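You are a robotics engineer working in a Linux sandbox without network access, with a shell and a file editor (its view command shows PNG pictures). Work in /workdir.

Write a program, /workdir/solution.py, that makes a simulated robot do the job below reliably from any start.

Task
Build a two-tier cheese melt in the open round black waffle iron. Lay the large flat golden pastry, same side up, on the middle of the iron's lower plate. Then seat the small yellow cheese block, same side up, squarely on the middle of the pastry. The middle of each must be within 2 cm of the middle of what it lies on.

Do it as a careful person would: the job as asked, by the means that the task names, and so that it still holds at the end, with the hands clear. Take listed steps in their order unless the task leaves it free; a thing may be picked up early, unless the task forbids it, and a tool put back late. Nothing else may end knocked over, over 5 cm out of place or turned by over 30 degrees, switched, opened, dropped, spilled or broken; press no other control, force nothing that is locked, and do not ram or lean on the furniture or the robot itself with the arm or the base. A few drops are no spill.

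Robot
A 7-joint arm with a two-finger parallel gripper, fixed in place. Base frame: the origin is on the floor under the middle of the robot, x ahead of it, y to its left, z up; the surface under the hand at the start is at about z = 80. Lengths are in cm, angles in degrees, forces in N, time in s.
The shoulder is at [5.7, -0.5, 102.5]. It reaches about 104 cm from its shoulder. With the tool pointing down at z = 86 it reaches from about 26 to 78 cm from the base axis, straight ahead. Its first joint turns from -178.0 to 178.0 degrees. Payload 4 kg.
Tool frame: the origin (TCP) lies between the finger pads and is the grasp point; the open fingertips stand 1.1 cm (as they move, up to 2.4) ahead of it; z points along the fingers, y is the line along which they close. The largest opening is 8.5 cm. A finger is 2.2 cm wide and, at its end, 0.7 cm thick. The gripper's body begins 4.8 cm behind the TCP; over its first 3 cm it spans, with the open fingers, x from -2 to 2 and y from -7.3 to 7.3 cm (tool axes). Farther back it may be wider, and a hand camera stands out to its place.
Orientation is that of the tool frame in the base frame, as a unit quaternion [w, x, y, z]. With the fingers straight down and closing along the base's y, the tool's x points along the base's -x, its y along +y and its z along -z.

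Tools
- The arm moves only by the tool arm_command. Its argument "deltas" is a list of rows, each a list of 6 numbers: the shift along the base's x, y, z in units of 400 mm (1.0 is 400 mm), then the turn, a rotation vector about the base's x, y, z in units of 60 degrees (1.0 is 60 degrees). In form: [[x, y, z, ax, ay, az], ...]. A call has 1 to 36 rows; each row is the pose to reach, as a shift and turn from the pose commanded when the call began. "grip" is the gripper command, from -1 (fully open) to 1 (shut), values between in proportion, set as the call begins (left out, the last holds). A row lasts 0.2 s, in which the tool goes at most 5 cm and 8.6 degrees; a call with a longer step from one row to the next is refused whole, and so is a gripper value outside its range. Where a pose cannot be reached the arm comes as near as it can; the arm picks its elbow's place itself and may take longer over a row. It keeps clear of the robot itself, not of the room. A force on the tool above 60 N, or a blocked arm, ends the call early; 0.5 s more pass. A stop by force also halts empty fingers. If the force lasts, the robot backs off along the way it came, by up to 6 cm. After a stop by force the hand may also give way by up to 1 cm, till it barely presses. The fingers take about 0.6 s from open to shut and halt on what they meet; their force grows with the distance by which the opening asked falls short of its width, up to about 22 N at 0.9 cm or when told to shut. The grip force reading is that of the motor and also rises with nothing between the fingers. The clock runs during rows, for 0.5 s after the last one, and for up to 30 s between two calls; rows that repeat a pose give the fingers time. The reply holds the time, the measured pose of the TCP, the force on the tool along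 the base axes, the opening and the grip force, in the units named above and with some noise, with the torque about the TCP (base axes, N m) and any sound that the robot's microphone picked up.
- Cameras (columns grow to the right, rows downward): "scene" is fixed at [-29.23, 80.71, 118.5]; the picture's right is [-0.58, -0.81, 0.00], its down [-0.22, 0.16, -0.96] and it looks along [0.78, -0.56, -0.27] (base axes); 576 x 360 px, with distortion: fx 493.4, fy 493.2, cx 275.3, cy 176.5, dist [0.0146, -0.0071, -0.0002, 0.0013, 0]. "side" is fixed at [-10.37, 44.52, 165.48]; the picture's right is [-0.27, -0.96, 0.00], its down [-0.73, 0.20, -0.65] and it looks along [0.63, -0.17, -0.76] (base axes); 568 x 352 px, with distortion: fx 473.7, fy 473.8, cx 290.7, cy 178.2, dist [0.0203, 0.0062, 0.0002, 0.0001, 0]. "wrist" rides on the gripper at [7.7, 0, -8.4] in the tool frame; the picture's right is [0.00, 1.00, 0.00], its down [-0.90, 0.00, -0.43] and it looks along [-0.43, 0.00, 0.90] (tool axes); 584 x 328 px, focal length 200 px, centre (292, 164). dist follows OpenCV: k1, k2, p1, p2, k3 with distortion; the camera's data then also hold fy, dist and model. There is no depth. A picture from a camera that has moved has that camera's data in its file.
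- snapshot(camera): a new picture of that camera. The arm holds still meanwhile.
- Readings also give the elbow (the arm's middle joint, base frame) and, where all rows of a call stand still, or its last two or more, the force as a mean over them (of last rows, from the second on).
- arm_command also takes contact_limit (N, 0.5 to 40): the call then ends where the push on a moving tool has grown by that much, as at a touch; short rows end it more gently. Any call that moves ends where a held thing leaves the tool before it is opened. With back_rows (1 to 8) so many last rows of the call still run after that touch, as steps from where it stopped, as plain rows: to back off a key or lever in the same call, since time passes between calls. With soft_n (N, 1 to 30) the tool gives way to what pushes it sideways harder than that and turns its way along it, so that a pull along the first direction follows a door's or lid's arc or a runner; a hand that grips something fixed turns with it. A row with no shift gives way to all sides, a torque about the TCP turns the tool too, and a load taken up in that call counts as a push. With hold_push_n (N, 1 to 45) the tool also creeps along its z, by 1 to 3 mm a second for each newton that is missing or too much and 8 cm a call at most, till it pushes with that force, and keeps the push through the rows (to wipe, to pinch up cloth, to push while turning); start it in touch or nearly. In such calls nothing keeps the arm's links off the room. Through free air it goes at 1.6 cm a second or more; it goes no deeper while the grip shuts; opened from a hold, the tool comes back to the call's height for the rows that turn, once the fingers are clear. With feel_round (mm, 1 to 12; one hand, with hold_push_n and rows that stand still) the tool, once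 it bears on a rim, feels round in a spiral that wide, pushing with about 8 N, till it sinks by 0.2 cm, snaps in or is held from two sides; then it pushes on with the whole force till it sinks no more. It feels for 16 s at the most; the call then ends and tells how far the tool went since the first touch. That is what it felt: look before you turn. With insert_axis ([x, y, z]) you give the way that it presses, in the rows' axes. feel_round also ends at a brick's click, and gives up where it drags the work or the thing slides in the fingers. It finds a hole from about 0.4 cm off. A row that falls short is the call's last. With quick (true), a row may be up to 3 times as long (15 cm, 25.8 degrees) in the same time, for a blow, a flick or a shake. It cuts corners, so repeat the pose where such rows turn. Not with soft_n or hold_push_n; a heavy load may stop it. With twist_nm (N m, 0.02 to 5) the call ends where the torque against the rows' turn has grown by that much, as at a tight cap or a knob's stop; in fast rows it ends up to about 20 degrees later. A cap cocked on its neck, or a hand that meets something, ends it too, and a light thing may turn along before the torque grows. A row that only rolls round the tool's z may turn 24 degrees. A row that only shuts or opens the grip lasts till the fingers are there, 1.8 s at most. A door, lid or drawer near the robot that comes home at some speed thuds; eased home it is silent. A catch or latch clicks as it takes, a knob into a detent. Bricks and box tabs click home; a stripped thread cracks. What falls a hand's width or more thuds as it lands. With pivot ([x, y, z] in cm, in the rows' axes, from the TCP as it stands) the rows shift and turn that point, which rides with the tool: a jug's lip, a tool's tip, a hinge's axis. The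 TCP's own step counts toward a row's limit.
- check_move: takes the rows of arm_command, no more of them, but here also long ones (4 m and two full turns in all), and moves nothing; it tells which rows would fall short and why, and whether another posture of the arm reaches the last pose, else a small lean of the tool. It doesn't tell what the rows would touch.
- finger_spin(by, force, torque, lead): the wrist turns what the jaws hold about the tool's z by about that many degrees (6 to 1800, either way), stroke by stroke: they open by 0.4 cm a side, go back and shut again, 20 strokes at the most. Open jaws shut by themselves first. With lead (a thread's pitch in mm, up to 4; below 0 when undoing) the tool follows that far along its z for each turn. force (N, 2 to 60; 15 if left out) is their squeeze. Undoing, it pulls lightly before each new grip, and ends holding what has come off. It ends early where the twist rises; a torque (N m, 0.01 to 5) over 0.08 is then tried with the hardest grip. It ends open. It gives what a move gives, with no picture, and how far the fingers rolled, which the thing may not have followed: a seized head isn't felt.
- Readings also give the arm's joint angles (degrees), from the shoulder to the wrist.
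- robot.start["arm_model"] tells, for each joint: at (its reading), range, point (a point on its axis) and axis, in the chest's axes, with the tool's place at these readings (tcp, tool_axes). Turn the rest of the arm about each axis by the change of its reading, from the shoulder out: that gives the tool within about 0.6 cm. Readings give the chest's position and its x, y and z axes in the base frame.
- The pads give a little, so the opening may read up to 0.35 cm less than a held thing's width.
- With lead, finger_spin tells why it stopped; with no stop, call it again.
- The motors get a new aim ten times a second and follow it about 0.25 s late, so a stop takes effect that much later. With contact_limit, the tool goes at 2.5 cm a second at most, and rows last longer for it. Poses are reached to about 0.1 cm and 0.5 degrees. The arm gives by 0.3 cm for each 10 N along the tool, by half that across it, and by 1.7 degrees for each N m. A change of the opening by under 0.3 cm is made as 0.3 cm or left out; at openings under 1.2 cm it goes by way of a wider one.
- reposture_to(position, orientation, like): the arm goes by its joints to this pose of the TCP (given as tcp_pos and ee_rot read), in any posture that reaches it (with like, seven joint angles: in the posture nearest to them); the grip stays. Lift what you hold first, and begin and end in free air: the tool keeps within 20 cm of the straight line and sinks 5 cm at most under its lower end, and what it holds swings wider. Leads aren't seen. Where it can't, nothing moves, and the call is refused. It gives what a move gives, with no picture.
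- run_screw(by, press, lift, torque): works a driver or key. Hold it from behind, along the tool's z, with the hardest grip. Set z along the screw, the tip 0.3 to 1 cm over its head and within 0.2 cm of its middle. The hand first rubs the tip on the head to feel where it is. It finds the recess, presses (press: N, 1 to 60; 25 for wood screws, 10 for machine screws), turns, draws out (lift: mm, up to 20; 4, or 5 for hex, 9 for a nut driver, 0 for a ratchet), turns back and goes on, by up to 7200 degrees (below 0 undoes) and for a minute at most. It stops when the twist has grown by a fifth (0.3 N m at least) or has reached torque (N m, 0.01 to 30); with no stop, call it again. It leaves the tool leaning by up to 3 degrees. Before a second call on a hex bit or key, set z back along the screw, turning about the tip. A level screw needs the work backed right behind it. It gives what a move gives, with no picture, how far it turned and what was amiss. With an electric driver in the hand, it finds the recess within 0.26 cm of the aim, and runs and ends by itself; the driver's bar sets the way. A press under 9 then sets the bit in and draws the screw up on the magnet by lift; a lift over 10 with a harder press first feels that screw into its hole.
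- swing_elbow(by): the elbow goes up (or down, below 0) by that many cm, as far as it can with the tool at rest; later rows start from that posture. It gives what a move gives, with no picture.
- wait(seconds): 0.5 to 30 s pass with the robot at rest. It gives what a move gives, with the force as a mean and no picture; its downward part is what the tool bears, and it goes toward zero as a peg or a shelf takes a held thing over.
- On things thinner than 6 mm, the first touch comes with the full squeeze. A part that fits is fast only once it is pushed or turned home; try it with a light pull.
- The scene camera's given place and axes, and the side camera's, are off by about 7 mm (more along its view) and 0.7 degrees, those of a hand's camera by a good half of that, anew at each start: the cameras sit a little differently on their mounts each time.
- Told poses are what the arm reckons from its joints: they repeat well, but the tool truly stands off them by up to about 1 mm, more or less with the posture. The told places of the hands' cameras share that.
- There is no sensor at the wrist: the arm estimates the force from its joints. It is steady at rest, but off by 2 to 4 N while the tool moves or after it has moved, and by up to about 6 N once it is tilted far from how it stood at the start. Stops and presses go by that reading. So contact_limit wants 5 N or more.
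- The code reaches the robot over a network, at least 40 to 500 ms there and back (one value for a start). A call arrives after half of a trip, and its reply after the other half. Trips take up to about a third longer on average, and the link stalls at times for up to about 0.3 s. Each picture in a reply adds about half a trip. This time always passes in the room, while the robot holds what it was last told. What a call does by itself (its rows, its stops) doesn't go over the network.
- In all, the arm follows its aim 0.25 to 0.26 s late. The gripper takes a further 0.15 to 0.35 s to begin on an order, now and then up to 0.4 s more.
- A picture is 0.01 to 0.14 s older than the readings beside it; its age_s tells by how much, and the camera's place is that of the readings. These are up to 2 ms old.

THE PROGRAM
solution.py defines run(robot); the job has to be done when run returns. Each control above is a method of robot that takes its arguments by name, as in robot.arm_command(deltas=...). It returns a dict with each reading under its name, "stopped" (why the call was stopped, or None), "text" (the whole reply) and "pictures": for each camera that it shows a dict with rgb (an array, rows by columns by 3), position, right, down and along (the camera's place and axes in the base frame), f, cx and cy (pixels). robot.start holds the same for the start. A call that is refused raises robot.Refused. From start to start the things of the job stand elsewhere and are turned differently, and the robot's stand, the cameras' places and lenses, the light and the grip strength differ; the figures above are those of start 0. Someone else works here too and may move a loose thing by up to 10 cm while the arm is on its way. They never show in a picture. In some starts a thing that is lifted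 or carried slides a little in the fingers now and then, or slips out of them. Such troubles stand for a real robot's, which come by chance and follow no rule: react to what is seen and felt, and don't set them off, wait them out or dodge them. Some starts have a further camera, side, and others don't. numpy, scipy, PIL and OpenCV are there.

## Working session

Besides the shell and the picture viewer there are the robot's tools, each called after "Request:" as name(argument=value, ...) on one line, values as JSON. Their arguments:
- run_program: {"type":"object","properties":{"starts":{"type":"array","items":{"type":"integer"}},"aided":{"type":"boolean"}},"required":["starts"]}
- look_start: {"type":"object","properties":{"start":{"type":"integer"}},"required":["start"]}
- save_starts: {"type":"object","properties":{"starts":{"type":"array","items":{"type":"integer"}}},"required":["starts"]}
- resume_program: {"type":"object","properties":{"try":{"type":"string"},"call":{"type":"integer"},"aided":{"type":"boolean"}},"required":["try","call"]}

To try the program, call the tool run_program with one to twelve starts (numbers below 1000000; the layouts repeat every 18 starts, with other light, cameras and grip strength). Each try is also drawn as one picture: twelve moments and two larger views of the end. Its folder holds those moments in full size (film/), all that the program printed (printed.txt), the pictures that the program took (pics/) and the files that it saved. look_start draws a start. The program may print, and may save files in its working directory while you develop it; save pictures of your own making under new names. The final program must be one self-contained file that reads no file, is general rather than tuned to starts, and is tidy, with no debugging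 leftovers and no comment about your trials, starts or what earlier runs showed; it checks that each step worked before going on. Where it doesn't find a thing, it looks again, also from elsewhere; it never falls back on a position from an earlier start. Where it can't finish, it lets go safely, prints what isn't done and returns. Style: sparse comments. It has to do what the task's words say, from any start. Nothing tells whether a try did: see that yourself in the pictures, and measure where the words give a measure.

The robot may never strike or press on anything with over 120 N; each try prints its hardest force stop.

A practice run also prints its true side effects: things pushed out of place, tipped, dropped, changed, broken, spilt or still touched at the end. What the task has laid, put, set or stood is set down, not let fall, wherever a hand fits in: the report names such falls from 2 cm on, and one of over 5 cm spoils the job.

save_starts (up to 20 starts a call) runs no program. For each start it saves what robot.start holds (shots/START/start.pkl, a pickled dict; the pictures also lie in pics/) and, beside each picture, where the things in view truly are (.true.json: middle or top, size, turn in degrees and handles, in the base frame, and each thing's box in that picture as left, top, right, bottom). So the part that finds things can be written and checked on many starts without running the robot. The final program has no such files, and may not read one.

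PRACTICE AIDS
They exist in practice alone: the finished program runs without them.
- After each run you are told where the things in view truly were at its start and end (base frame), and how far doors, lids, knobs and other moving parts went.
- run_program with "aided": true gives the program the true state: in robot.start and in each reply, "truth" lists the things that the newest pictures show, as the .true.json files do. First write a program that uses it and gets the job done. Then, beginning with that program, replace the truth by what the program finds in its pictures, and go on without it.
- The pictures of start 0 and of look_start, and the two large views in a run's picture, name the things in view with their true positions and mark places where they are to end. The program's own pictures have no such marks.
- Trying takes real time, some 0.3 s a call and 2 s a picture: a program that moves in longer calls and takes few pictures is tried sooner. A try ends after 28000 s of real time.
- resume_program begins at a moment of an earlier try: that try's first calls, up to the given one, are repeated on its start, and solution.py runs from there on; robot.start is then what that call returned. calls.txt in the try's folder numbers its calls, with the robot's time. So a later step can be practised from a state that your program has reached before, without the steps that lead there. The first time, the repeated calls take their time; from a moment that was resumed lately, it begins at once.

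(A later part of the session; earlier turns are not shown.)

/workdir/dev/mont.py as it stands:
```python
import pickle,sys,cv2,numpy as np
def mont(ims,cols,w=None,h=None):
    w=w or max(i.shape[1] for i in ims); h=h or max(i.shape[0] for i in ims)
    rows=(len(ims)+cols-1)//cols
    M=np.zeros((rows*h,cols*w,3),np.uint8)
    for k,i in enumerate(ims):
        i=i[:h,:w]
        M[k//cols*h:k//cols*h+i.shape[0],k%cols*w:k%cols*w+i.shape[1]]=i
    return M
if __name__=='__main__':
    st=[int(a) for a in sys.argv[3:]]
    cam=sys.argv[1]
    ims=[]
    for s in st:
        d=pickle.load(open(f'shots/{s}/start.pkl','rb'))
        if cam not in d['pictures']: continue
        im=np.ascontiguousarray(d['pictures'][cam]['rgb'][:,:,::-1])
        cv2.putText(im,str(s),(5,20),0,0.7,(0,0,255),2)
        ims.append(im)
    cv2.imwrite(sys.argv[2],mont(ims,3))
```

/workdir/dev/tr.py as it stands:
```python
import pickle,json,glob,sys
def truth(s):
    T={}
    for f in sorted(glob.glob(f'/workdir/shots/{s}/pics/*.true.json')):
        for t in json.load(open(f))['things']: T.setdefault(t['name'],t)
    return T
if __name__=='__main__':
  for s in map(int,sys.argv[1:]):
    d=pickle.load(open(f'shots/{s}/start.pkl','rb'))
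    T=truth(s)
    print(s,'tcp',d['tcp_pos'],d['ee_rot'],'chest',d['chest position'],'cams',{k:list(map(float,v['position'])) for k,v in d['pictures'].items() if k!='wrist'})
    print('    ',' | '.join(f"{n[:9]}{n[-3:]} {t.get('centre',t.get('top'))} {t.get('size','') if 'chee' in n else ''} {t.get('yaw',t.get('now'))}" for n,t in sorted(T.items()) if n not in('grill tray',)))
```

View /workdir/dev/a.png

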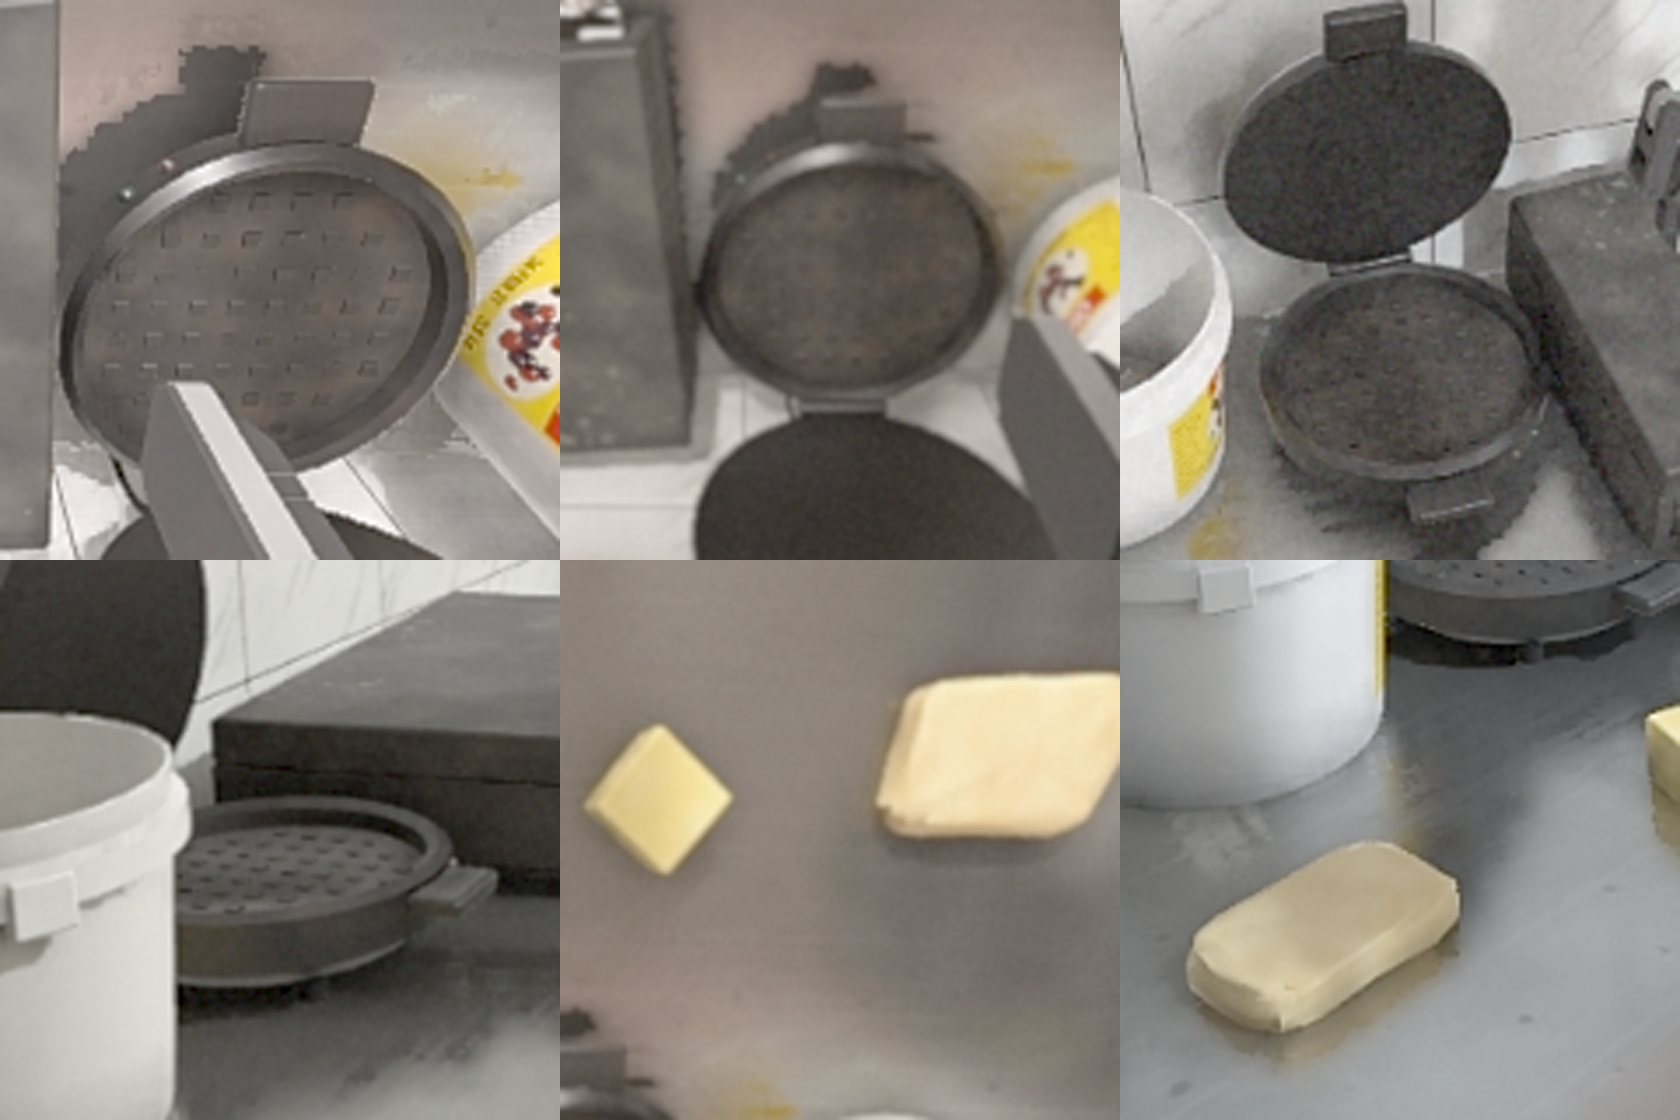

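Request:
save_starts(starts=[18,19,20,21,22,23,24,25,26,27,28,29,30,31,32,33,34,35])

```text
shots/18: start.pkl, pics/000_scene.true.json, pics/000_wrist.true.json, pics/000_side.true.json
shots/19: start.pkl, pics/000_scene.true.json, pics/000_wrist.true.json, pics/000_side.true.json
shots/20: start.pkl, pics/000_scene.true.json, pics/000_wrist.true.json, pics/000_side.true.json
shots/21: start.pkl, pics/000_scene.true.json, pics/000_wrist.true.json, pics/000_side.true.json
shots/22: start.pkl, pics/000_scene.true.json, pics/000_wrist.true.json, pics/000_side.true.json
shots/23: start.pkl, pics/000_scene.true.json, pics/000_wrist.true.json, pics/000_side.true.json
shots/24: start.pkl, pics/000_scene.true.json, pics/000_wrist.true.json, pics/000_side.true.json
shots/25: start.pkl, pics/000_scene.true.json, pics/000_wrist.true.json, pics/000_side.true.json
shots/26: start.pkl, pics/000_scene.true.json, pics/000_wrist.true.json, pics/000_side.true.json
shots/27: start.pkl, pics/000_scene.true.json, pics/000_wrist.true.json, pics/000_side.true.json
shots/28: start.pkl, pics/000_scene.true.json, pics/000_wrist.true.json, pics/000_side.true.json
shots/29: start.pkl, pics/000_scene.true.json, pics/000_wrist.true.json, pics/000_side.true.json
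shots/30: start.pkl, pics/000_scene.true.json, pics/000_wrist.true.json, pics/000_side.true.json
shots/31: start.pkl, pics/000_scene.true.json, pics/000_wrist.true.json, pics/000_side.true.json
shots/32: start.pkl, pics/000_scene.true.json, pics/000_wrist.true.json, pics/000_side.true.json
shots/33: start.pkl, pics/000_scene.true.json, pics/000_wrist.true.json, pics/000_side.true.json
shots/34: start.pkl, pics/000_scene.true.json, pics/000_wrist.true.json, pics/000_side.true.json
shots/35: start.pkl, pics/000_scene.true.json, pics/000_wrist.true.json, pics/000_side.true.json
```

```bash
cd /workdir; cat > dev/q.py <<'E'
import pickle,numpy as np,sys
sys.path.insert(0,'dev')
from tr import truth
from scipy.spatial.transform import Rotation as Ro
for s in range(36):
    d=pickle.load(open(f'shots/{s}/start.pkl','rb')); T=truth(s)
    w=d['pictures']['wrist']; q=d['ee_rot']; R=Ro.from_quat([*q[1:],q[0]]).as_matrix()
    print(s,d['tcp_pos'],'f',w['f'],w['cx'],w['cy'],w['rgb'].shape[:2],w.get('dist'),np.round(R.T@(w['position']-d['tcp_pos']),2),np.round(R.T@w['along'],3),'|',T['cheese pastry']['centre'][:2],T['yellow cheese block']['centre'][:2],d['pictures']['scene']['rgb'].shape[:2],d['pictures']['scene']['f'],d['pictures']['scene']['model'],len(d['pictures']),d['opening'])
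E
python3 dev/q.py
```

```text
0 [47.59, 9.7, 104.3] f 200.1 292.0 164.0 (328, 584) None [ 7.68 -0.03 -8.44] [-0.431 -0.     0.902] | [42.9, 62.6] [34.9, 22.7] (360, 576) 493.4 radial 3 8.52
1 [-4.1, 37.35, 106.5] f 200.1 292.0 164.0 (328, 584) None [ 7.64  0.04 -8.45] [-0.43  -0.     0.903] | [33.0, 70.9] [36.6, 35.1] (360, 576) 493.4 radial 3 8.53
2 [30.11, 34.77, 105.42] f 200.1 292.0 164.0 (328, 584) None [ 7.64  0.02 -8.46] [-0.43   0.002  0.903] | [45.0, 49.3] [32.9, 27.9] (360, 576) 493.4 radial 3 8.51
3 [11.06, 44.67, 103.19] f 200.1 292.0 164.0 (328, 584) None [ 7.65  0.   -8.47] [-0.43   0.002  0.903] | [41.9, 60.5] [37.3, 40.3] (360, 576) 488.8 radial 3 8.51
4 [29.58, 35.57, 110.94] f 200.1 292.0 164.0 (328, 584) None [ 7.71 -0.02 -8.45] [-0.431  0.002  0.902] | [46.5, 38.7] [37.7, 16.4] (360, 576) 493.4 radial 3 8.53
5 [47.28, 19.89, 112.76] f 200.1 292.0 164.0 (328, 584) None [ 7.66 -0.06 -8.42] [-0.431  0.001  0.902] | [37.8, 47.0] [39.8, 29.6] (360, 576) 483.2 radial 3 8.53
6 [17.5, 42.55, 103.55] f 200.1 292.0 164.0 (328, 584) None [ 7.67  0.   -8.44] [-0.43  -0.     0.903] | [44.7, 69.2] [35.1, 39.7] (360, 576) 493.4 radial 3 8.5
7 [29.42, 23.5, 112.07] f 200.1 292.0 164.0 (328, 584) None [ 7.72 -0.01 -8.45] [-0.429 -0.     0.903] | [37.9, 45.1] [26.1, 25.8] (360, 576) 493.4 radial 3 8.53
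8 [45.04, 1.73, 105.32] f 200.1 292.0 164.0 (328, 584) None [ 7.62 -0.05 -8.46] [-0.429 -0.001  0.903] | [40.4, 61.1] [40.4, 21.6] (360, 576) 493.4 radial 3 8.51
9 [15.72, 44.49, 105.49] f 200.1 292.0 164.0 (328, 584) None [ 7.7   0.01 -8.44] [-0.429  0.002  0.903] | [36.8, 72.6] [34.7, 33.6] (360, 576) 493.4 radial 3 8.51
10 [16.97, 42.78, 103.79] f 200.1 292.0 164.0 (328, 584) None [ 7.64  0.03 -8.43] [-0.433  0.002  0.902] | [52.2, 61.6] [34.4, 28.0] (360, 576) 493.4 radial 3 8.5
11 [9.74, 44.33, 104.05] f 200.1 292.0 164.0 (328, 584) None [ 7.7   0.01 -8.44] [-0.429 -0.     0.903] | [32.7, 43.1] [35.1, 31.5] (360, 576) 493.4 radial 3 8.51
12 [45.81, 4.58, 109.33] f 200.1 292.0 164.0 (328, 584) None [ 7.65  0.   -8.47] [-0.43   0.001  0.903] | [45.4, 74.8] [35.6, 41.7] (360, 576) 493.4 radial 3 8.51
13 [45.05, 9.13, 111.36] f 200.1 292.0 164.0 (328, 584) None [ 7.73  0.   -8.43] [-0.432 -0.001  0.902] | [30.6, 69.4] [31.8, 33.1] (360, 576) 493.4 radial 3 8.51
14 [0.18, 37.61, 113.27] f 200.1 292.0 164.0 (328, 584) None [ 7.7  -0.01 -8.44] [-0.432  0.001  0.902] | [39.8, 69.9] [27.9, 35.3] (360, 576) 493.4 radial 3 8.51
15 [43.67, 14.56, 111.12] f 200.1 292.0 164.0 (328, 584) None [ 7.67  0.04 -8.44] [-0.431  0.     0.902] | [34.7, 64.3] [25.4, 34.2] (360, 576) 493.4 radial 3 8.53
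16 [14.03, 43.8, 105.35] f 200.1 292.0 164.0 (328, 584) None [ 7.66  0.   -8.46] [-0.431  0.     0.902] | [43.0, 50.9] [41.9, 16.9] (360, 576) 493.4 radial 3 8.51
17 [10.93, 35.94, 111.6] f 200.1 292.0 164.0 (328, 584) None [ 7.72  0.02 -8.44] [-0.43  -0.002  0.903] | [37.9, 76.4] [42.8, 37.6] (360, 576) 493.4 radial 3 8.52
18 [15.18, 34.39, 112.65] f 200.1 292.0 164.0 (328, 584) None [ 7.66  0.01 -8.43] [-0.431  0.001  0.902] | [42.9, 62.6] [34.9, 22.7] (360, 576) 493.4 radial 3 8.52
19 [8.64, 45.15, 104.55] f 200.1 292.0 164.0 (328, 584) None [ 7.67 -0.01 -8.46] [-0.43   0.001  0.903] | [33.0, 70.9] [36.6, 35.1] (360, 576) 484.4 radial 3 8.51
20 [10.66, 36.06, 108.47] f 200.1 292.0 164.0 (328, 584) None [ 7.64  0.03 -8.46] [-0.43   0.     0.903] | [45.0, 49.3] [32.9, 27.9] (360, 576) 493.4 radial 3 8.51
21 [33.51, 17.19, 113.44] f 200.1 292.0 164.0 (328, 584) None [ 7.66  0.04 -8.45] [-0.43  -0.001  0.903] | [41.9, 60.5] [37.3, 40.3] (360, 576) 465.4 radial 3 8.53
22 [39.9, 21.63, 109.5] f 200.1 292.0 164.0 (328, 584) None [ 7.63 -0.01 -8.45] [-0.431  0.     0.902] | [46.5, 38.7] [37.7, 16.4] (360, 576) 493.4 radial 3 8.53
23 [8.8, 36.61, 110.96] f 200.1 292.0 164.0 (328, 584) None [ 7.73  0.03 -8.46] [-0.431  0.001  0.902] | [37.8, 47.0] [39.8, 29.6] (360, 576) 493.4 radial 3 8.51
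24 [0.32, 37.63, 111.4] f 200.1 292.0 164.0 (328, 584) None [ 7.71  0.04 -8.45] [-0.432 -0.     0.902] | [44.7, 69.2] [35.1, 39.7] (360, 576) 493.4 radial 3 8.52
25 [16.83, 42.74, 103.98] f 200.1 292.0 164.0 (328, 584) None [ 7.67  0.01 -8.41] [-0.431 -0.001  0.902] | [37.9, 45.1] [26.1, 25.8] (360, 576) 493.4 radial 3 8.51
26 [18.09, 42.29, 108.31] f 200.1 292.0 164.0 (328, 584) None [ 7.68 -0.05 -8.47] [-0.43   0.     0.903] | [40.4, 61.1] [40.4, 21.6] (360, 576) 493.4 radial 3 8.53
27 [30.66, 33.56, 112.22] f 200.1 292.0 164.0 (328, 584) None [ 7.69 -0.06 -8.46] [-0.431  0.001  0.902] | [36.8, 72.6] [34.7, 33.6] (360, 576) 493.4 radial 3 8.53
28 [23.94, 39.29, 108.07] f 200.1 292.0 164.0 (328, 584) None [ 7.72  0.02 -8.45] [-0.43  -0.001  0.903] | [52.2, 61.6] [34.4, 28.0] (360, 576) 493.4 radial 3 8.53
29 [47.65, 20.79, 103.51] f 200.1 292.0 164.0 (328, 584) None [ 7.67  0.04 -8.45] [-0.43   0.001  0.903] | [32.7, 43.1] [35.1, 31.5] (360, 576) 452.4 radial 3 8.52
30 [41.94, 18.93, 108.7] f 200.1 292.0 164.0 (328, 584) None [ 7.67  0.04 -8.45] [-0.431 -0.001  0.902] | [45.4, 74.8] [35.6, 41.7] (360, 576) 493.4 radial 3 8.52
31 [27.99, 25.16, 111.18] f 200.1 292.0 164.0 (328, 584) None [ 7.7  -0.08 -8.45] [-0.428 -0.001  0.904] | [30.6, 69.4] [31.8, 33.1] (360, 576) 471.5 radial 3 8.53
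32 [44.44, 11.7, 103.1] f 200.1 292.0 164.0 (328, 584) None [ 7.67  0.04 -8.45] [-0.43  -0.     0.903] | [39.8, 69.9] [27.9, 35.3] (360, 576) 493.4 radial 3 8.53
33 [45.18, 8.54, 108.25] f 200.1 292.0 164.0 (328, 584) None [ 7.67 -0.02 -8.45] [-0.432 -0.002  0.902] | [34.7, 64.3] [25.4, 34.2] (360, 576) 493.4 radial 3 8.52
34 [21.1, 31.15, 110.11] f 200.1 292.0 164.0 (328, 584) None [ 7.72 -0.02 -8.47] [-0.43   0.     0.903] | [43.0, 50.9] [41.9, 16.9] (360, 576) 481.9 radial 3 8.53
35 [36.15, 10.32, 113.94] f 200.1 292.0 164.0 (328, 584) None [ 7.68  0.   -8.43] [-0.431 -0.001  0.903] | [37.9, 76.4] [42.8, 37.6] (360, 576) 493.4 radial 3 8.51
```

```bash
cd /workdir; cat > solution.py <<'E'
import pickle
import numpy as np
from scipy.spatial.transform import Rotation as Rot

DOWN = Rot.from_quat([0, 1, 0, 0])
LOG = []

def tool(yaw, pitch=0):
    return Rot.from_euler('z', yaw, degrees=True) * Rot.from_euler('y', pitch, degrees=True) * DOWN

class A:
    def __init__(s, robot):
        s.r = robot; s.last = robot.start; s.T = {}; s.note(robot.start, 'start')
    def note(s, r, tag):
        s.last = r
        for t in r.get('truth') or []: s.T[t['name']] = t
        print(tag, r['time'], r['tcp_pos'], 'F', r['contact_force'], 'open', r['opening'], r['grasp_force'], r['stopped'], list(r.get('pictures', {})), r['joint angles'])
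        if r.get('pictures'):
            LOG.append((tag, {k: v for k, v in r.items()}))
        return r
    def pose(s):
        q = s.last['ee_rot']
        return np.array(s.last['tcp_pos']), Rot.from_quat([*q[1:], q[0]])
    def move(s, pts, step=4.0, tag='move', **kw):
        p0, R0 = s.pose(); rows = []; p, R = p0, R0
        for q, Q in pts:
            q = np.array(q, float); rv = (Q * R.inv()).as_rotvec()
            n = int(max(1, np.ceil(np.linalg.norm(q - p) / step), np.ceil(np.degrees(np.linalg.norm(rv)) / 7.5)))
            for i in range(1, n + 1):
                Ri = Rot.from_rotvec(rv * i / n) * R
                rows.append([*((p + (q - p) * i / n - p0) / 40), *(np.degrees((Ri * R0.inv()).as_rotvec()) / 60)])
            p, R = q, Q
        rows = [[float(v) for v in r] for r in rows]
        return s.note(s.r.arm_command(deltas=rows, **kw), tag)
    def grip(s, w):
        return s.note(s.r.arm_command(deltas=[[0] * 6] * 2, grip=float(np.clip(1 - 2 * w / 8.5, -1, 1))), f'grip {w:.2f}')
    def snap(s, tag, cam='wrist'):
        return s.note(s.r.snapshot(camera=cam), tag)

def run(robot):
    try: go(robot)
    finally: pickle.dump(LOG, open('log.pkl', 'wb'))

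def go(robot):
    a = A(robot)
    print(robot.start['truth'])
    r = a.move([([32, 35, 116], tool(0))]); print(r['text'])
    r = a.snap('survey'); print(r['text'])
    P = np.array(a.T['waffle iron plate']['top'])
    a.move([(P + [-12, 0, 24], tool(0))]); a.snap('iron1')
    a.move([(P + [-5, 0, 14], tool(0))]); a.snap('iron2')
    c = np.array(a.T['cheese pastry']['centre'])
    a.move([(P + [-20, 0, 20], tool(0)), ([c[0], c[1], 98], tool(0))]); a.snap('pastry0')
    a.move([([c[0], c[1], 98], tool(90))]); a.snap('pastry90')
    c = np.array(a.T['cheese pastry']['centre'])
    a.move([([c[0], c[1], 88], tool(90))]); a.snap('pastrylow')
    a.move([([c[0], c[1], 82.0], tool(90))], step=1.5); a.snap('pastryin')
    for w in (7.6, 7.25, 6.9, 6.55):
        r = a.grip(w)
    print(r['text'])
    a.move([([c[0], c[1], 85], tool(90))], step=1.5); a.snap('held')
    a.move([([c[0]-3, c[1]-5, 90], tool(90)), ([P[0] - 20, P[1], 90], tool(0))]); a.snap('held2')
    a.move([([P[0], P[1], 89], tool(0))], step=2.5); a.snap('over')
    r = a.move([([P[0], P[1], 85.5], tool(0))], step=0.4, contact_limit=6); print(r['text'])
    a.grip(8.5); a.snap('released')
    a.move([([P[0], P[1], 93], tool(0)), ([P[0] - 5, P[1], 98], tool(0))], step=2.5); a.snap('placed')
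    t = a.T['yellow cheese block']; c = np.array(t['centre']); yaw = (t['yaw'] + 90) % 180 - 90
    a.move([([c[0], c[1], 98], tool(yaw))]); a.snap('cheese')
    c = np.array(a.T['yellow cheese block']['centre'])
    a.move([([c[0], c[1], 88], tool(yaw))]); a.snap('cheeselow')
    a.move([([c[0], c[1], 82.8], tool(yaw))], step=1.5)
    for w in (5.1, 4.75, 4.4, 4.05):
        a.grip(w)
    a.move([([c[0], c[1], 92], tool(yaw))], step=2); a.snap('cheld')
    p = np.array(a.T['cheese pastry']['centre'])
    a.move([([P[0] - 18, P[1], 92], tool(0)), ([p[0], p[1], 91.5], tool(0))]); a.snap('cover')
    r = a.move([([p[0], p[1], 88.5], tool(0))], step=0.4, contact_limit=6); print(r['text'])
    a.grip(7); a.snap('crel')
    a.move([([P[0], P[1], 96], tool(0)), ([P[0] - 8, P[1], 102], tool(0))], step=2.5); a.snap('end')
E
```

```text
(no output)
```

Request:
run_program(starts=[0], aided=true)

```text
start 0: the program crashed; ended at 2 s after 2 calls; force stops 0; side effects: none; picture: runs/003_start0/film.png
truly, at the start (base frame, cm): cheese pastry middle [42.9, 62.6, 81.1], turned -90.0 degrees; waffle iron plate top [58.5, 26.5, 84.1], turned -90.0 degrees; yellow cheese block middle [34.9, 22.7, 81.7], turned -2.0 degrees; party grill middle [56.5, -4.0, 84.6], turned -86.0 degrees; grill tray middle [52.2, -4.1, 82.2], slid to 0.0 (shut 0.0, open 19.0); waffle iron lid middle [67.9, 26.5, 95.5], turned to 84.0 degrees (shut 0.0, open 84.0); white cheese piece middle [30.0, 14.0, 81.5], turned -90.0 degrees; waffle iron middle [57.9, 26.5, 83.0], turned -90.0 degrees; olive tongs arm middle [59.7, 48.5, 88.8], turned to -0.0 degrees (shut 0.0, open 7.0); olives pail middle [61.0, 46.8, 87.5], turned -28.0 degrees
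truly, at the end (base frame, cm): cheese pastry middle [42.9, 62.6, 81.1], turned -90.0 degrees; waffle iron plate top [58.5, 26.5, 84.1], turned -90.0 degrees; yellow cheese block middle [34.9, 22.7, 81.7], turned -2.0 degrees; white cheese piece middle [30.0, 14.0, 81.5], turned -90.0 degrees; olive tongs arm middle [59.7, 48.5, 88.8], turned to -0.0 degrees (shut 0.0, open 7.0); olive tongs middle [61.6, 50.4, 90.7], turned -85.0 degrees; waffle iron lid middle [67.9, 26.5, 95.5], turned to 84.0 degrees (shut 0.0, open 84.0); waffle iron middle [57.9, 26.5, 83.0], turned -90.0 degrees; olives pail middle [61.0, 46.8, 87.5], turned -28.0 degrees
truly, parts that move: grill tray slides from 0 (shut) to 190 (open) mm: 0 at the start, 0 to 0 on the way, 0 at the end; waffle iron lid turns from 0 (shut) to 84 (open) degrees: 84 at the start, 84 to 84 on the way, 84 at the end; olive tongs arm turns from 0 (shut) to 7 (open) degrees: -0 at the start, -0 to -0 on the way, -0 at the end
size': [5.0, 4.5, 3.5], 'yaw': -2.0, 'tilt': 0, 'foot_top_z': [80.0, 83.5]}, {'name': 'party grill', 'centre': [56.5, -4.0, 84.6], 'size': [40.0, 25.0, 9.2], 'yaw': -86.0, 'tilt': 0, 'foot_top_z': [80.0, 89.2]}, {'name': 'grill tray', 'centre': [52.2, -4.1, 82.2], 'handles': [[42.0, -5.0, 83.2]], 'moves': 'slides', 'axis': [-1.0, -0.07, 0.0], 'now': 0.0, 'shut_open': [0.0, 19.0]}, {'name': 'waffle iron lid', 'centre': [67.9, 26.5, 95.5], 'handles': [[66.3, 26.5, 106.3]], 'moves': 'turns', 'axis': [0.0, 1.0, 0.0], 'pivot': [68.1, 26.5, 85.6], 'now': 84.0, 'shut_open': [0.0, 84.0]}, {'name': 'white cheese piece', 'centre': [30.0, 14.0, 81.5], 'size': [4.5, 4.0, 3.0], 'yaw': -90.0, 'tilt': 0, 'foot_top_z': [80.0, 83.0]}, {'name': 'waffle iron', 'centre': [57.9, 26.5, 83.0], 'size': [18.8, 22.3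, 6.0], 'yaw': -90.0, 'tilt': 0, 'foot_top_z': [80.0, 86.0]}, {'name': 'olive tongs arm', 'centre': [59.7, 48.5, 88.8], 'moves': 'turns', 'axis': [0.06, -0.72, 0.69], 'pivot': [61.0, 58.8, 99.5], 'now': -0.0, 'shut_open': [0.0, 7.0]}, {'name': 'olives pail', 'centre': [61.0, 46.8, 87.5], 'size': [18.8, 17.9, 15.0], 'yaw': -28.0, 'tilt': 0, 'foot_top_z': [80.0, 95.0]}]
move 2.2 [31.96, 35.02, 115.95] F [0.1, 0.7, -0.3] open 8.52 0.1 None [] [18.8, 28.0, -64.9, 63.6, 25.9, 102.4, 105.0]
time: 2.2
tcp_pos: [31.96, 35.02, 115.95]
ee_rot: [0.001, 0.001, 1.0, -0.001]
contact_force: [0.1, 0.7, -0.3]
moment: [-0.2, -0.06, 0.17]
opening: 8.52
grasp_force: 0.1
joint angles: [18.8, 28.0, -64.9, 63.6, 25.9, 102.4, 105.0]
elbow: [24.5, 5.29, 139.91]
joints allow a turn about the tool's z of: [300.0, -90.0]
chest position: [0.02, 0.01, 102.49]
chest axes: [[1.0, 0.0, 0.0], [0.0, 1.0, 0.0], [0.0, 0.0, 1.0]]
Traceback (most recent call last):
  File "solution.py", line 41, in run
    try: go(robot)
         ~~^^^^^^^
  File "solution.py", line 48, in go
    r = a.snap('survey'); print(r['text'])
  File "solution.py", line 38, in snap
    return s.note(s.r.snapshot(camera=cam), tag)
           ~~~~~~^^^^^^^^^^^^^^^^^^^^^^^^^^^^^^^
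  File "solution.py", line 17, in note
    print(tag, r['time'], r['tcp_pos'], 'F', r['contact_force'], 'open', r['opening'], r['grasp_force'], r['stopped'], list(r.get('pictures', {})), r['joint angles'])
               ~^^^^^^^^
KeyError: 'time'
```

```bash
cd /workdir; python3 - <<'E'
s=open('solution.py').read()
s=s.replace("""        s.last = r
        for""","""        if 'tcp_pos' not in r:
            if tag=='survey': print(r.keys(), r['text'])
            r = {**s.last, **r}
        s.last = {k: v for k, v in r.items() if k != 'pictures'}
        for""").replace("    print(robot.start['truth'])\n","")
open('solution.py','w').write(s)
E
```

```text
(no output)
```

Request:
run_program(starts=[0], aided=true)

```text
start 0: the program ran to its end; ended at 59 s after 47 calls; force stops 0; side effects: none; picture: runs/004_start0/film.png
truly, at the start (base frame, cm): cheese pastry middle [42.9, 62.6, 81.1], turned -90.0 degrees; waffle iron plate top [58.5, 26.5, 84.1], turned -90.0 degrees; yellow cheese block middle [34.9, 22.7, 81.7], turned -2.0 degrees; party grill middle [56.5, -4.0, 84.6], turned -86.0 degrees; grill tray middle [52.2, -4.1, 82.2], slid to 0.0 (shut 0.0, open 19.0); waffle iron lid middle [67.9, 26.5, 95.5], turned to 84.0 degrees (shut 0.0, open 84.0); white cheese piece middle [30.0, 14.0, 81.5], turned -90.0 degrees; waffle iron middle [57.9, 26.5, 83.0], turned -90.0 degrees; olive tongs arm middle [59.7, 48.5, 88.8], turned to -0.0 degrees (shut 0.0, open 7.0); olives pail middle [61.0, 46.8, 87.5], turned -28.0 degrees
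truly, at the end (base frame, cm): cheese pastry middle [42.9, 62.6, 81.1], turned -90.0 degrees; waffle iron plate top [58.5, 26.5, 84.1], turned -91.0 degrees; yellow cheese block middle [43.4, 61.4, 83.8], turned 3.0 degrees; waffle iron lid middle [68.0, 26.4, 95.5], turned to 84.0 degrees (shut 0.0, open 84.0); waffle iron middle [57.9, 26.5, 83.0], turned -91.0 degrees; olive tongs arm middle [62.5, 45.2, 88.4], turned to -0.0 degrees (shut 0.0, open 7.0); olives pail middle [63.9, 45.0, 87.5], turned -8.0 degrees; olive tongs middle [63.6, 47.7, 90.2], turned -70.0 degrees; white cheese piece middle [30.0, 14.0, 81.5], turned -90.0 degrees; party grill middle [56.5, -4.0, 84.6], turned -86.0 degrees; grill tray middle [52.2, -4.1, 82.2], slid to 0.0 (shut 0.0, open 19.0)
truly, parts that move: grill tray slides from 0 (shut) to 190 (open) mm: 0 at the start, 0 to 0 on the way, 0 at the end; waffle iron lid turns from 0 (shut) to 84 (open) degrees: 84 at the start, 84 to 84 on the way, 84 at the end; olive tongs arm turns from 0 (shut) to 7 (open) degrees: -0 at the start, -0 to -0 on the way, -0 at the end
move 37.2 [34.88, 22.72, 87.97] F [0.5, 0.5, 1.7] open 8.52 0.0 None [] [-10.3, 61.2, -92.6, 113.8, 62.3, 80.9, 76.1]
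cheeselow 37.2 [34.88, 22.72, 87.97] F [0.5, 0.5, 1.7] open 8.52 0.0 None ['wrist'] [-10.3, 61.2, -92.6, 113.8, 62.3, 80.9, 76.1]
move 38.8 [34.92, 22.72, 82.8] F [0.2, 0.2, 2.2] open 8.52 0.1 None [] [-8.7, 65.1, -86.5, 117.2, 68.7, 75.9, 73.0]
grip 5.10 40.4 [34.92, 22.71, 82.82] F [0.1, 0.2, 2.2] open 5.13 0.0 None [] [-8.7, 65.0, -86.5, 117.2, 68.7, 75.9, 73.0]
grip 4.75 41.5 [34.92, 22.71, 82.82] F [0.1, 0.2, 2.3] open 4.8 0.0 None [] [-8.7, 65.0, -86.5, 117.2, 68.7, 75.9, 73.0]
grip 4.40 43.1 [34.92, 22.71, 82.82] F [0.0, 0.1, 2.3] open 4.53 1.4 None [] [-8.7, 65.0, -86.5, 117.2, 68.7, 75.9, 73.0]
grip 4.05 44.5 [34.92, 22.71, 82.83] F [0.0, 0.1, 2.4] open 4.47 7.4 None [] [-8.7, 65.0, -86.5, 117.2, 68.7, 75.9, 72.9]
move 46.2 [34.88, 22.69, 91.98] F [-0.5, 1.0, -0.9] open 4.47 7.3 None [] [-11.3, 57.7, -96.5, 110.7, 57.8, 84.4, 78.4]
cheld 46.2 [34.88, 22.69, 91.98] F [-0.5, 1.0, -0.9] open 4.47 7.3 None ['wrist'] [-11.3, 57.7, -96.5, 110.7, 57.8, 84.4, 78.4]
move 49.9 [42.71, 60.54, 91.47] F [0.7, 0.8, 0.4] open 4.47 7.5 None [] [58.4, 74.9, -72.3, 2.3, 71.8, 104.3, 119.3]
cover 49.9 [42.71, 60.54, 91.47] F [0.7, 0.8, 0.4] open 4.47 7.5 None ['wrist'] [58.4, 74.9, -72.3, 2.3, 71.8, 104.3, 119.3]
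move 51.9 [42.71, 61.16, 90.25] F [0.1, 1.6, 1.3] open 4.47 7.9 None [] [58.8, 76.0, -73.4, 1.9, 72.9, 103.0, 119.2]
time: 51.9
tcp_pos: [42.71, 61.16, 90.25]
ee_rot: [0.002, 0.001, 1.0, 0.005]
contact_force: [0.1, 1.6, 1.3]
moment: [-0.26, -0.09, 0.06]
opening: 4.47
grasp_force: 7.9
joint angles: [58.8, 76.0, -73.4, 1.9, 72.9, 103.0, 119.2]
elbow: [27.89, 34.31, 113.31]
out of reach, approached as far as the arm can: row 5 (row 5: joint 4 at its end (1 is at the shoulder); short by 0.5 cm and 0.0 degrees)
joints allow a turn about the tool's z of: [290.0, -60.0]
chest position: [0.02, 0.01, 102.49]
chest axes: [[1.0, 0.0, 0.0], [0.0, 1.0, 0.0], [0.0, 0.0, 1.0]]
grip 7.00 53.3 [42.71, 61.17, 90.27] F [0.1, 1.6, 2.1] open 7.05 0.1 None [] [58.8, 76.0, -73.3, 1.9, 72.8, 103.0, 119.2]
crel 53.3 [42.71, 61.17, 90.27] F [0.1, 1.6, 2.1] open 7.05 0.1 None ['wrist'] [58.8, 76.0, -73.3, 1.9, 72.8, 103.0, 119.2]
move 58.3 [50.49, 26.44, 102.0] F [0.6, 1.7, 0.4] open 7.05 0.2 None [] [-2.4, 56.3, -90.0, 69.7, 58.0, 101.2, 109.5]
end 58.3 [50.49, 26.44, 102.0] F [0.6, 1.7, 0.4] open 7.05 0.2 None ['wrist'] [-2.4, 56.3, -90.0, 69.7, 58.0, 101.2, 109.5]
```

```bash
cd /workdir; ls runs/004_start0 runs/004_start0/pics | head -40; cut -c1-200 runs/004_start0/printed.txt | head -90 | grep -v "^chest\|^elbow\|^ee_rot\|^moment\|^tcp_pos\|^time\|^joint a"
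```

```text
runs/004_start0:
calls.txt
film
film.png
log.pkl
pics
printed.txt
solution.py

runs/004_start0/pics:
000_scene.json
000_scene.png
000_side.json
000_side.png
000_wrist.json
000_wrist.png
002_wrist.json
002_wrist.png
004_wrist.json
004_wrist.png
007_wrist.json
007_wrist.png
009_wrist.json
009_wrist.png
012_wrist.json
012_wrist.png
014_wrist.json
014_wrist.png
016_wrist.json
016_wrist.png
023_wrist.json
023_wrist.png
026_wrist.json
026_wrist.png
028_wrist.json
028_wrist.png
032_wrist.json
032_wrist.png
034_wrist.json
034_wrist.png
start 0.0 [47.59, 9.7, 104.3] F [0.0, 0.0, 0.0] open 8.52 0.1 None ['scene', 'wrist', 'side'] [-29.3, 32.2, -70.6, 85.6, 30.3, 83.6, 138.2]
move 2.2 [31.98, 35.06, 115.98] F [-0.2, 1.0, -0.5] open 8.52 0.1 None [] [18.9, 28.0, -64.9, 63.5, 25.9, 102.5, 105.0]
contact_force: [-0.2, 1.0, -0.5]
opening: 8.52
grasp_force: 0.1
joints allow a turn about the tool's z of: [300.0, -90.0]
dict_keys(['stopped', 'text', 'taken', 'truth', 'pictures']) taken
survey 2.2 [31.98, 35.06, 115.98] F [-0.2, 1.0, -0.5] open 8.52 0.1 None ['wrist'] [18.9, 28.0, -64.9, 63.5, 25.9, 102.5, 105.0]
taken
move 4.0 [46.54, 26.49, 108.09] F [-2.3, 1.0, 1.8] open 8.52 0.0 None [] [1.0, 36.3, -64.4, 68.1, 32.1, 93.6, 122.0]
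iron1 4.0 [46.54, 26.49, 108.09] F [-2.3, 1.0, 1.8] open 8.52 0.0 None ['wrist'] [1.0, 36.3, -64.4, 68.1, 32.1, 93.6, 122.0]
move 5.7 [53.46, 26.5, 98.15] F [-2.1, 0.9, 0.6] open 8.52 0.1 None [] [2.3, 46.6, -58.9, 68.6, 38.6, 84.4, 124.5]
iron2 5.7 [53.46, 26.5, 98.15] F [-2.1, 0.9, 0.6] open 8.52 0.1 None ['wrist'] [2.3, 46.6, -58.9, 68.6, 38.6, 84.4, 124.5]
move 9.9 [42.29, 57.98, 98.68] F [-0.8, 0.6, 1.9] open 8.52 0.0 None [] [57.9, 68.7, -45.4, 1.1, 45.4, 110.4, 121.4]
pastry0 9.9 [42.29, 57.98, 98.68] F [-0.8, 0.6, 1.9] open 8.52 0.0 None ['wrist'] [57.9, 68.7, -45.4, 1.1, 45.4, 110.4, 121.4]
move 11.1 [42.26, 58.33, 98.45] F [-0.7, 0.3, 1.4] open 8.52 0.1 None [] [57.4, 68.4, -46.2, 3.0, 45.6, 109.0, 130.9]
pastry90 11.1 [42.26, 58.33, 98.45] F [-0.7, 0.3, 1.4] open 8.52 0.1 None ['wrist'] [57.4, 68.4, -46.2, 3.0, 45.6, 109.0, 130.9]
move 13.2 [42.51, 60.34, 93.23] F [-0.8, 0.3, 1.3] open 8.52 0.0 None [] [58.3, 73.0, -47.7, 2.0, 47.0, 105.1, 170.6]
pastrylow 13.2 [42.51, 60.34, 93.23] F [-0.8, 0.3, 1.3] open 8.52 0.0 None ['wrist'] [58.3, 73.0, -47.7, 2.0, 47.0, 105.1, 170.6]
move 15.9 [42.59, 60.98, 89.64] F [-0.3, 0.6, 1.3] open 8.52 0.0 None [] [54.8, 77.9, -104.0, 12.7, 101.1, 104.1, 175.4]
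pastryin 15.9 [42.59, 60.98, 89.64] F [-0.3, 0.6, 1.3] open 8.52 0.0 None ['wrist'] [54.8, 77.9, -104.0, 12.7, 101.1, 104.1, 175.4]
grip 7.60 17.5 [42.58, 60.99, 89.65] F [-0.4, 0.6, 1.2] open 7.59 0.0 None [] [54.8, 77.9, -103.9, 12.7, 101.1, 104.1, 175.4]
grip 7.25 18.5 [42.58, 60.99, 89.65] F [-0.4, 0.6, 1.3] open 7.32 0.0 None [] [54.8, 77.9, -103.9, 12.7, 101.1, 104.1, 175.4]
grip 6.90 20.1 [42.58, 60.99, 89.65] F [-0.5, 0.6, 1.2] open 6.93 0.1 None [] [54.8, 77.9, -103.9, 12.7, 101.1, 104.1, 175.4]
grip 6.55 21.1 [42.58, 60.99, 89.65] F [-0.5, 0.4, 1.3] open 6.6 0.0 None [] [54.8, 77.9, -103.9, 12.7, 101.1, 104.1, 175.4]
contact_force: [-0.5, 0.4, 1.3]
mean force: [-0.43, 0.53, 1.25]
opening: 6.6
grasp_force: 0.0
joints allow a turn about the tool's z of: [350.0, 0.0]
move 21.9 [42.48, 61.04, 89.31] F [0.1, 0.2, 1.0] open 6.6 0.0 None [] [54.5, 78.2, -103.9, 13.6, 100.9, 104.0, 176.4]
held 21.9 [42.48, 61.04, 89.31] F [0.1, 0.2, 1.0] open 6.6 0.0 None ['wrist'] [54.5, 78.2, -103.9, 13.6, 100.9, 104.0, 176.4]
move 23.3 [41.73, 59.87, 89.42] F [-0.7, 0.7, -0.3] open 6.6 0.2 None [] [48.2, 78.0, -98.6, 27.3, 92.2, 103.2, 175.0]
held2 23.3 [41.73, 59.87, 89.42] F [-0.7, 0.7, -0.3] open 6.6 0.2 None ['wrist'] [48.2, 78.0, -98.6, 27.3, 92.2, 103.2, 175.0]
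move 27.4 [58.47, 26.41, 89.05] F [-0.7, 1.5, 0.8] open 6.6 0.1 None [] [-0.8, 75.2, -94.7, 65.6, 78.1, 100.6, 113.6]
over 27.4 [58.47, 26.41, 89.05] F [-0.7, 1.5, 0.8] open 6.6 0.1 None ['wrist'] [-0.8, 75.2, -94.7, 65.6, 78.1, 100.6, 113.6]
move 30.3 [58.46, 26.62, 85.62] F [0.0, 0.5, 2.4] open 6.6 0.1 stopped in row 9: the force on the tool changed by as much as was asked; the commanded pose now lies on the row's line, as far along as t
contact_force: [0.0, 0.5, 2.4]
opening: 6.6
grasp_force: 0.1
joints allow a turn about the tool's z of: [360.0, -60.0]
stopped in row 9: the force on the tool changed by as much as was asked; the commanded pose now lies on the row's line, as far along as the tool got
grip 8.50 31.7 [58.45, 26.62, 85.61] F [0.1, 0.6, 1.4] open 8.52 0.1 None [] [-1.6, 77.6, -92.6, 68.5, 79.2, 96.9, 112.2]
released 31.7 [58.45, 26.62, 85.61] F [0.1, 0.6, 1.4] open 8.52 0.1 None ['wrist'] [-1.6, 77.6, -92.6, 68.5, 79.2, 96.9, 112.2]
move 33.8 [53.54, 26.39, 98.04] F [0.6, 1.3, -0.6] open 8.52 0.0 None [] [-2.2, 62.3, -91.3, 69.0, 64.5, 100.5, 110.5]
placed 33.8 [53.54, 26.39, 98.04] F [0.6, 1.3, -0.6] open 8.52 0.0 None ['wrist'] [-2.2, 62.3, -91.3, 69.0, 64.5, 100.5, 110.5]
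move 35.8 [34.89, 22.75, 97.98] F [0.1, 1.0, -0.1] open 8.52 0.2 None [] [-12.3, 53.4, -101.6, 104.1, 52.2, 90.8, 82.2]
cheese 35.8 [34.89, 22.75, 97.98] F [0.1, 1.0, -0.1] open 8.52 0.2 None ['wrist'] [-12.3, 53.4, -101.6, 104.1, 52.2, 90.8, 82.2]
move 37.2 [34.88, 22.72, 87.97] F [0.5, 0.5, 1.7] open 8.52 0.0 None [] [-10.3, 61.2, -92.6, 113.8, 62.3, 80.9, 76.1]
cheeselow 37.2 [34.88, 22.72, 87.97] F [0.5, 0.5, 1.7] open 8.52 0.0 None ['wrist'] [-10.3, 61.2, -92.6, 113.8, 62.3, 80.9, 76.1]
move 38.8 [34.92, 22.72, 82.8] F [0.2, 0.2, 2.2] open 8.52 0.1 None [] [-8.7, 65.1, -86.5, 117.2, 68.7, 75.9, 73.0]
grip 5.10 40.4 [34.92, 22.71, 82.82] F [0.1, 0.2, 2.2] open 5.13 0.0 None [] [-8.7, 65.0, -86.5, 117.2, 68.7, 75.9, 73.0]
grip 4.75 41.5 [34.92, 22.71, 82.82] F [0.1, 0.2, 2.3] open 4.8 0.0 None [] [-8.7, 65.0, -86.5, 117.2, 68.7, 75.9, 73.0]
grip 4.40 43.1 [34.92, 22.71, 82.82] F [0.0, 0.1, 2.3] open 4.53 1.4 None [] [-8.7, 65.0, -86.5, 117.2, 68.7, 75.9, 73.0]
grip 4.05 44.5 [34.92, 22.71, 82.83] F [0.0, 0.1, 2.4] open 4.47 7.4 None [] [-8.7, 65.0, -86.5, 117.2, 68.7, 75.9, 72.9]
move 46.2 [34.88, 22.69, 91.98] F [-0.5, 1.0, -0.9] open 4.47 7.3 None [] [-11.3, 57.7, -96.5, 110.7, 57.8, 84.4, 78.4]
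cheld 46.2 [34.88, 22.69, 91.98] F [-0.5, 1.0, -0.9] open 4.47 7.3 None ['wrist'] [-11.3, 57.7, -96.5, 110.7, 57.8, 84.4, 78.4]
move 49.9 [42.71, 60.54, 91.47] F [0.7, 0.8, 0.4] open 4.47 7.5 None [] [58.4, 74.9, -72.3, 2.3, 71.8, 104.3, 119.3]
cover 49.9 [42.71, 60.54, 91.47] F [0.7, 0.8, 0.4] open 4.47 7.5 None ['wrist'] [58.4, 74.9, -72.3, 2.3, 71.8, 104.3, 119.3]
move 51.9 [42.71, 61.16, 90.25] F [0.1, 1.6, 1.3] open 4.47 7.9 None [] [58.8, 76.0, -73.4, 1.9, 72.9, 103.0, 119.2]
contact_force: [0.1, 1.6, 1.3]
opening: 4.47
```

View /workdir/runs/004_start0/film.png

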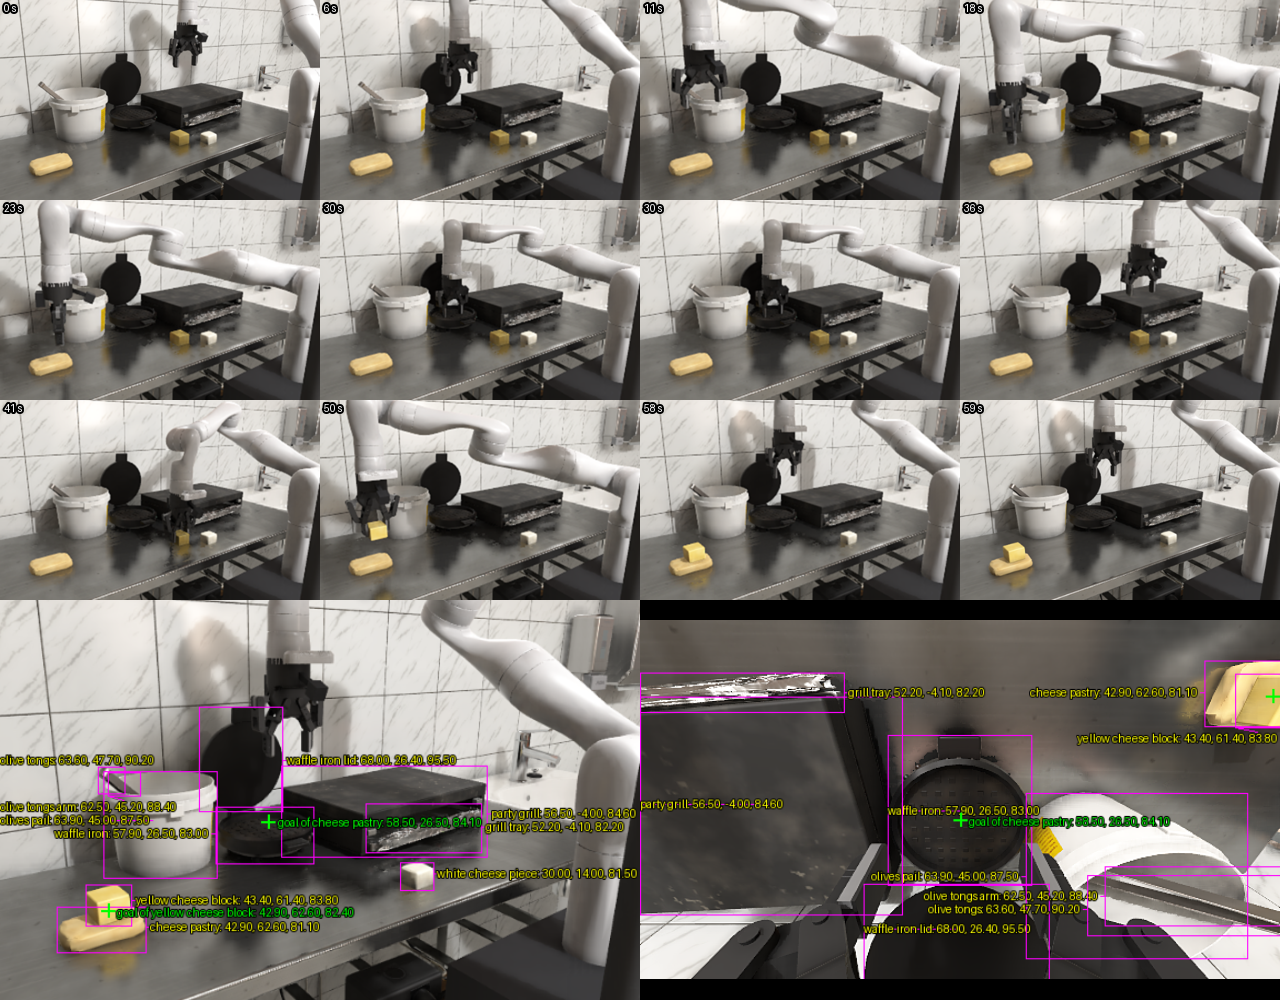

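```bash
cd /workdir; cat > dev/showlog.py <<'E'
import pickle,sys,cv2,numpy as np
sys.path.insert(0,'/workdir/dev')
from mont import mont
L=pickle.load(open(sys.argv[1]+'/log.pkl','rb'))
sel=sys.argv[3:]
ims=[]
for k,(tag,r) in enumerate(L):
    if sel and tag not in sel and str(k) not in sel: continue
    for c,p in r['pictures'].items():
        if c!='wrist': continue
        im=np.ascontiguousarray(p['rgb'][:,:,::-1]); cv2.putText(im,f'{k} {tag}',(5,20),0,0.6,(0,0,255),2); ims.append(im)
cv2.imwrite(sys.argv[2],mont(ims,3))
E
python3 dev/showlog.py runs/004_start0 dev/a.png survey iron1 iron2 pastry0 over cheese cheeselow cheld cover
python3 -c "
import cv2,numpy as np,pickle
A=[pickle.load(open(f'shots/{s}/start.pkl','rb'))['pictures']['wrist']['rgb'][170:328,140:450,::-1] for s in (0,3,5,9,12,16)]
import sys; sys.path.insert(0,'dev')
from mont import mont
cv2.imwrite('dev/b.png',mont([cv2.resize(a,None,fx=2.5,fy=2.5,interpolation=cv2.INTER_CUBIC) for a in A],2))"
```

```text
(no output)
```

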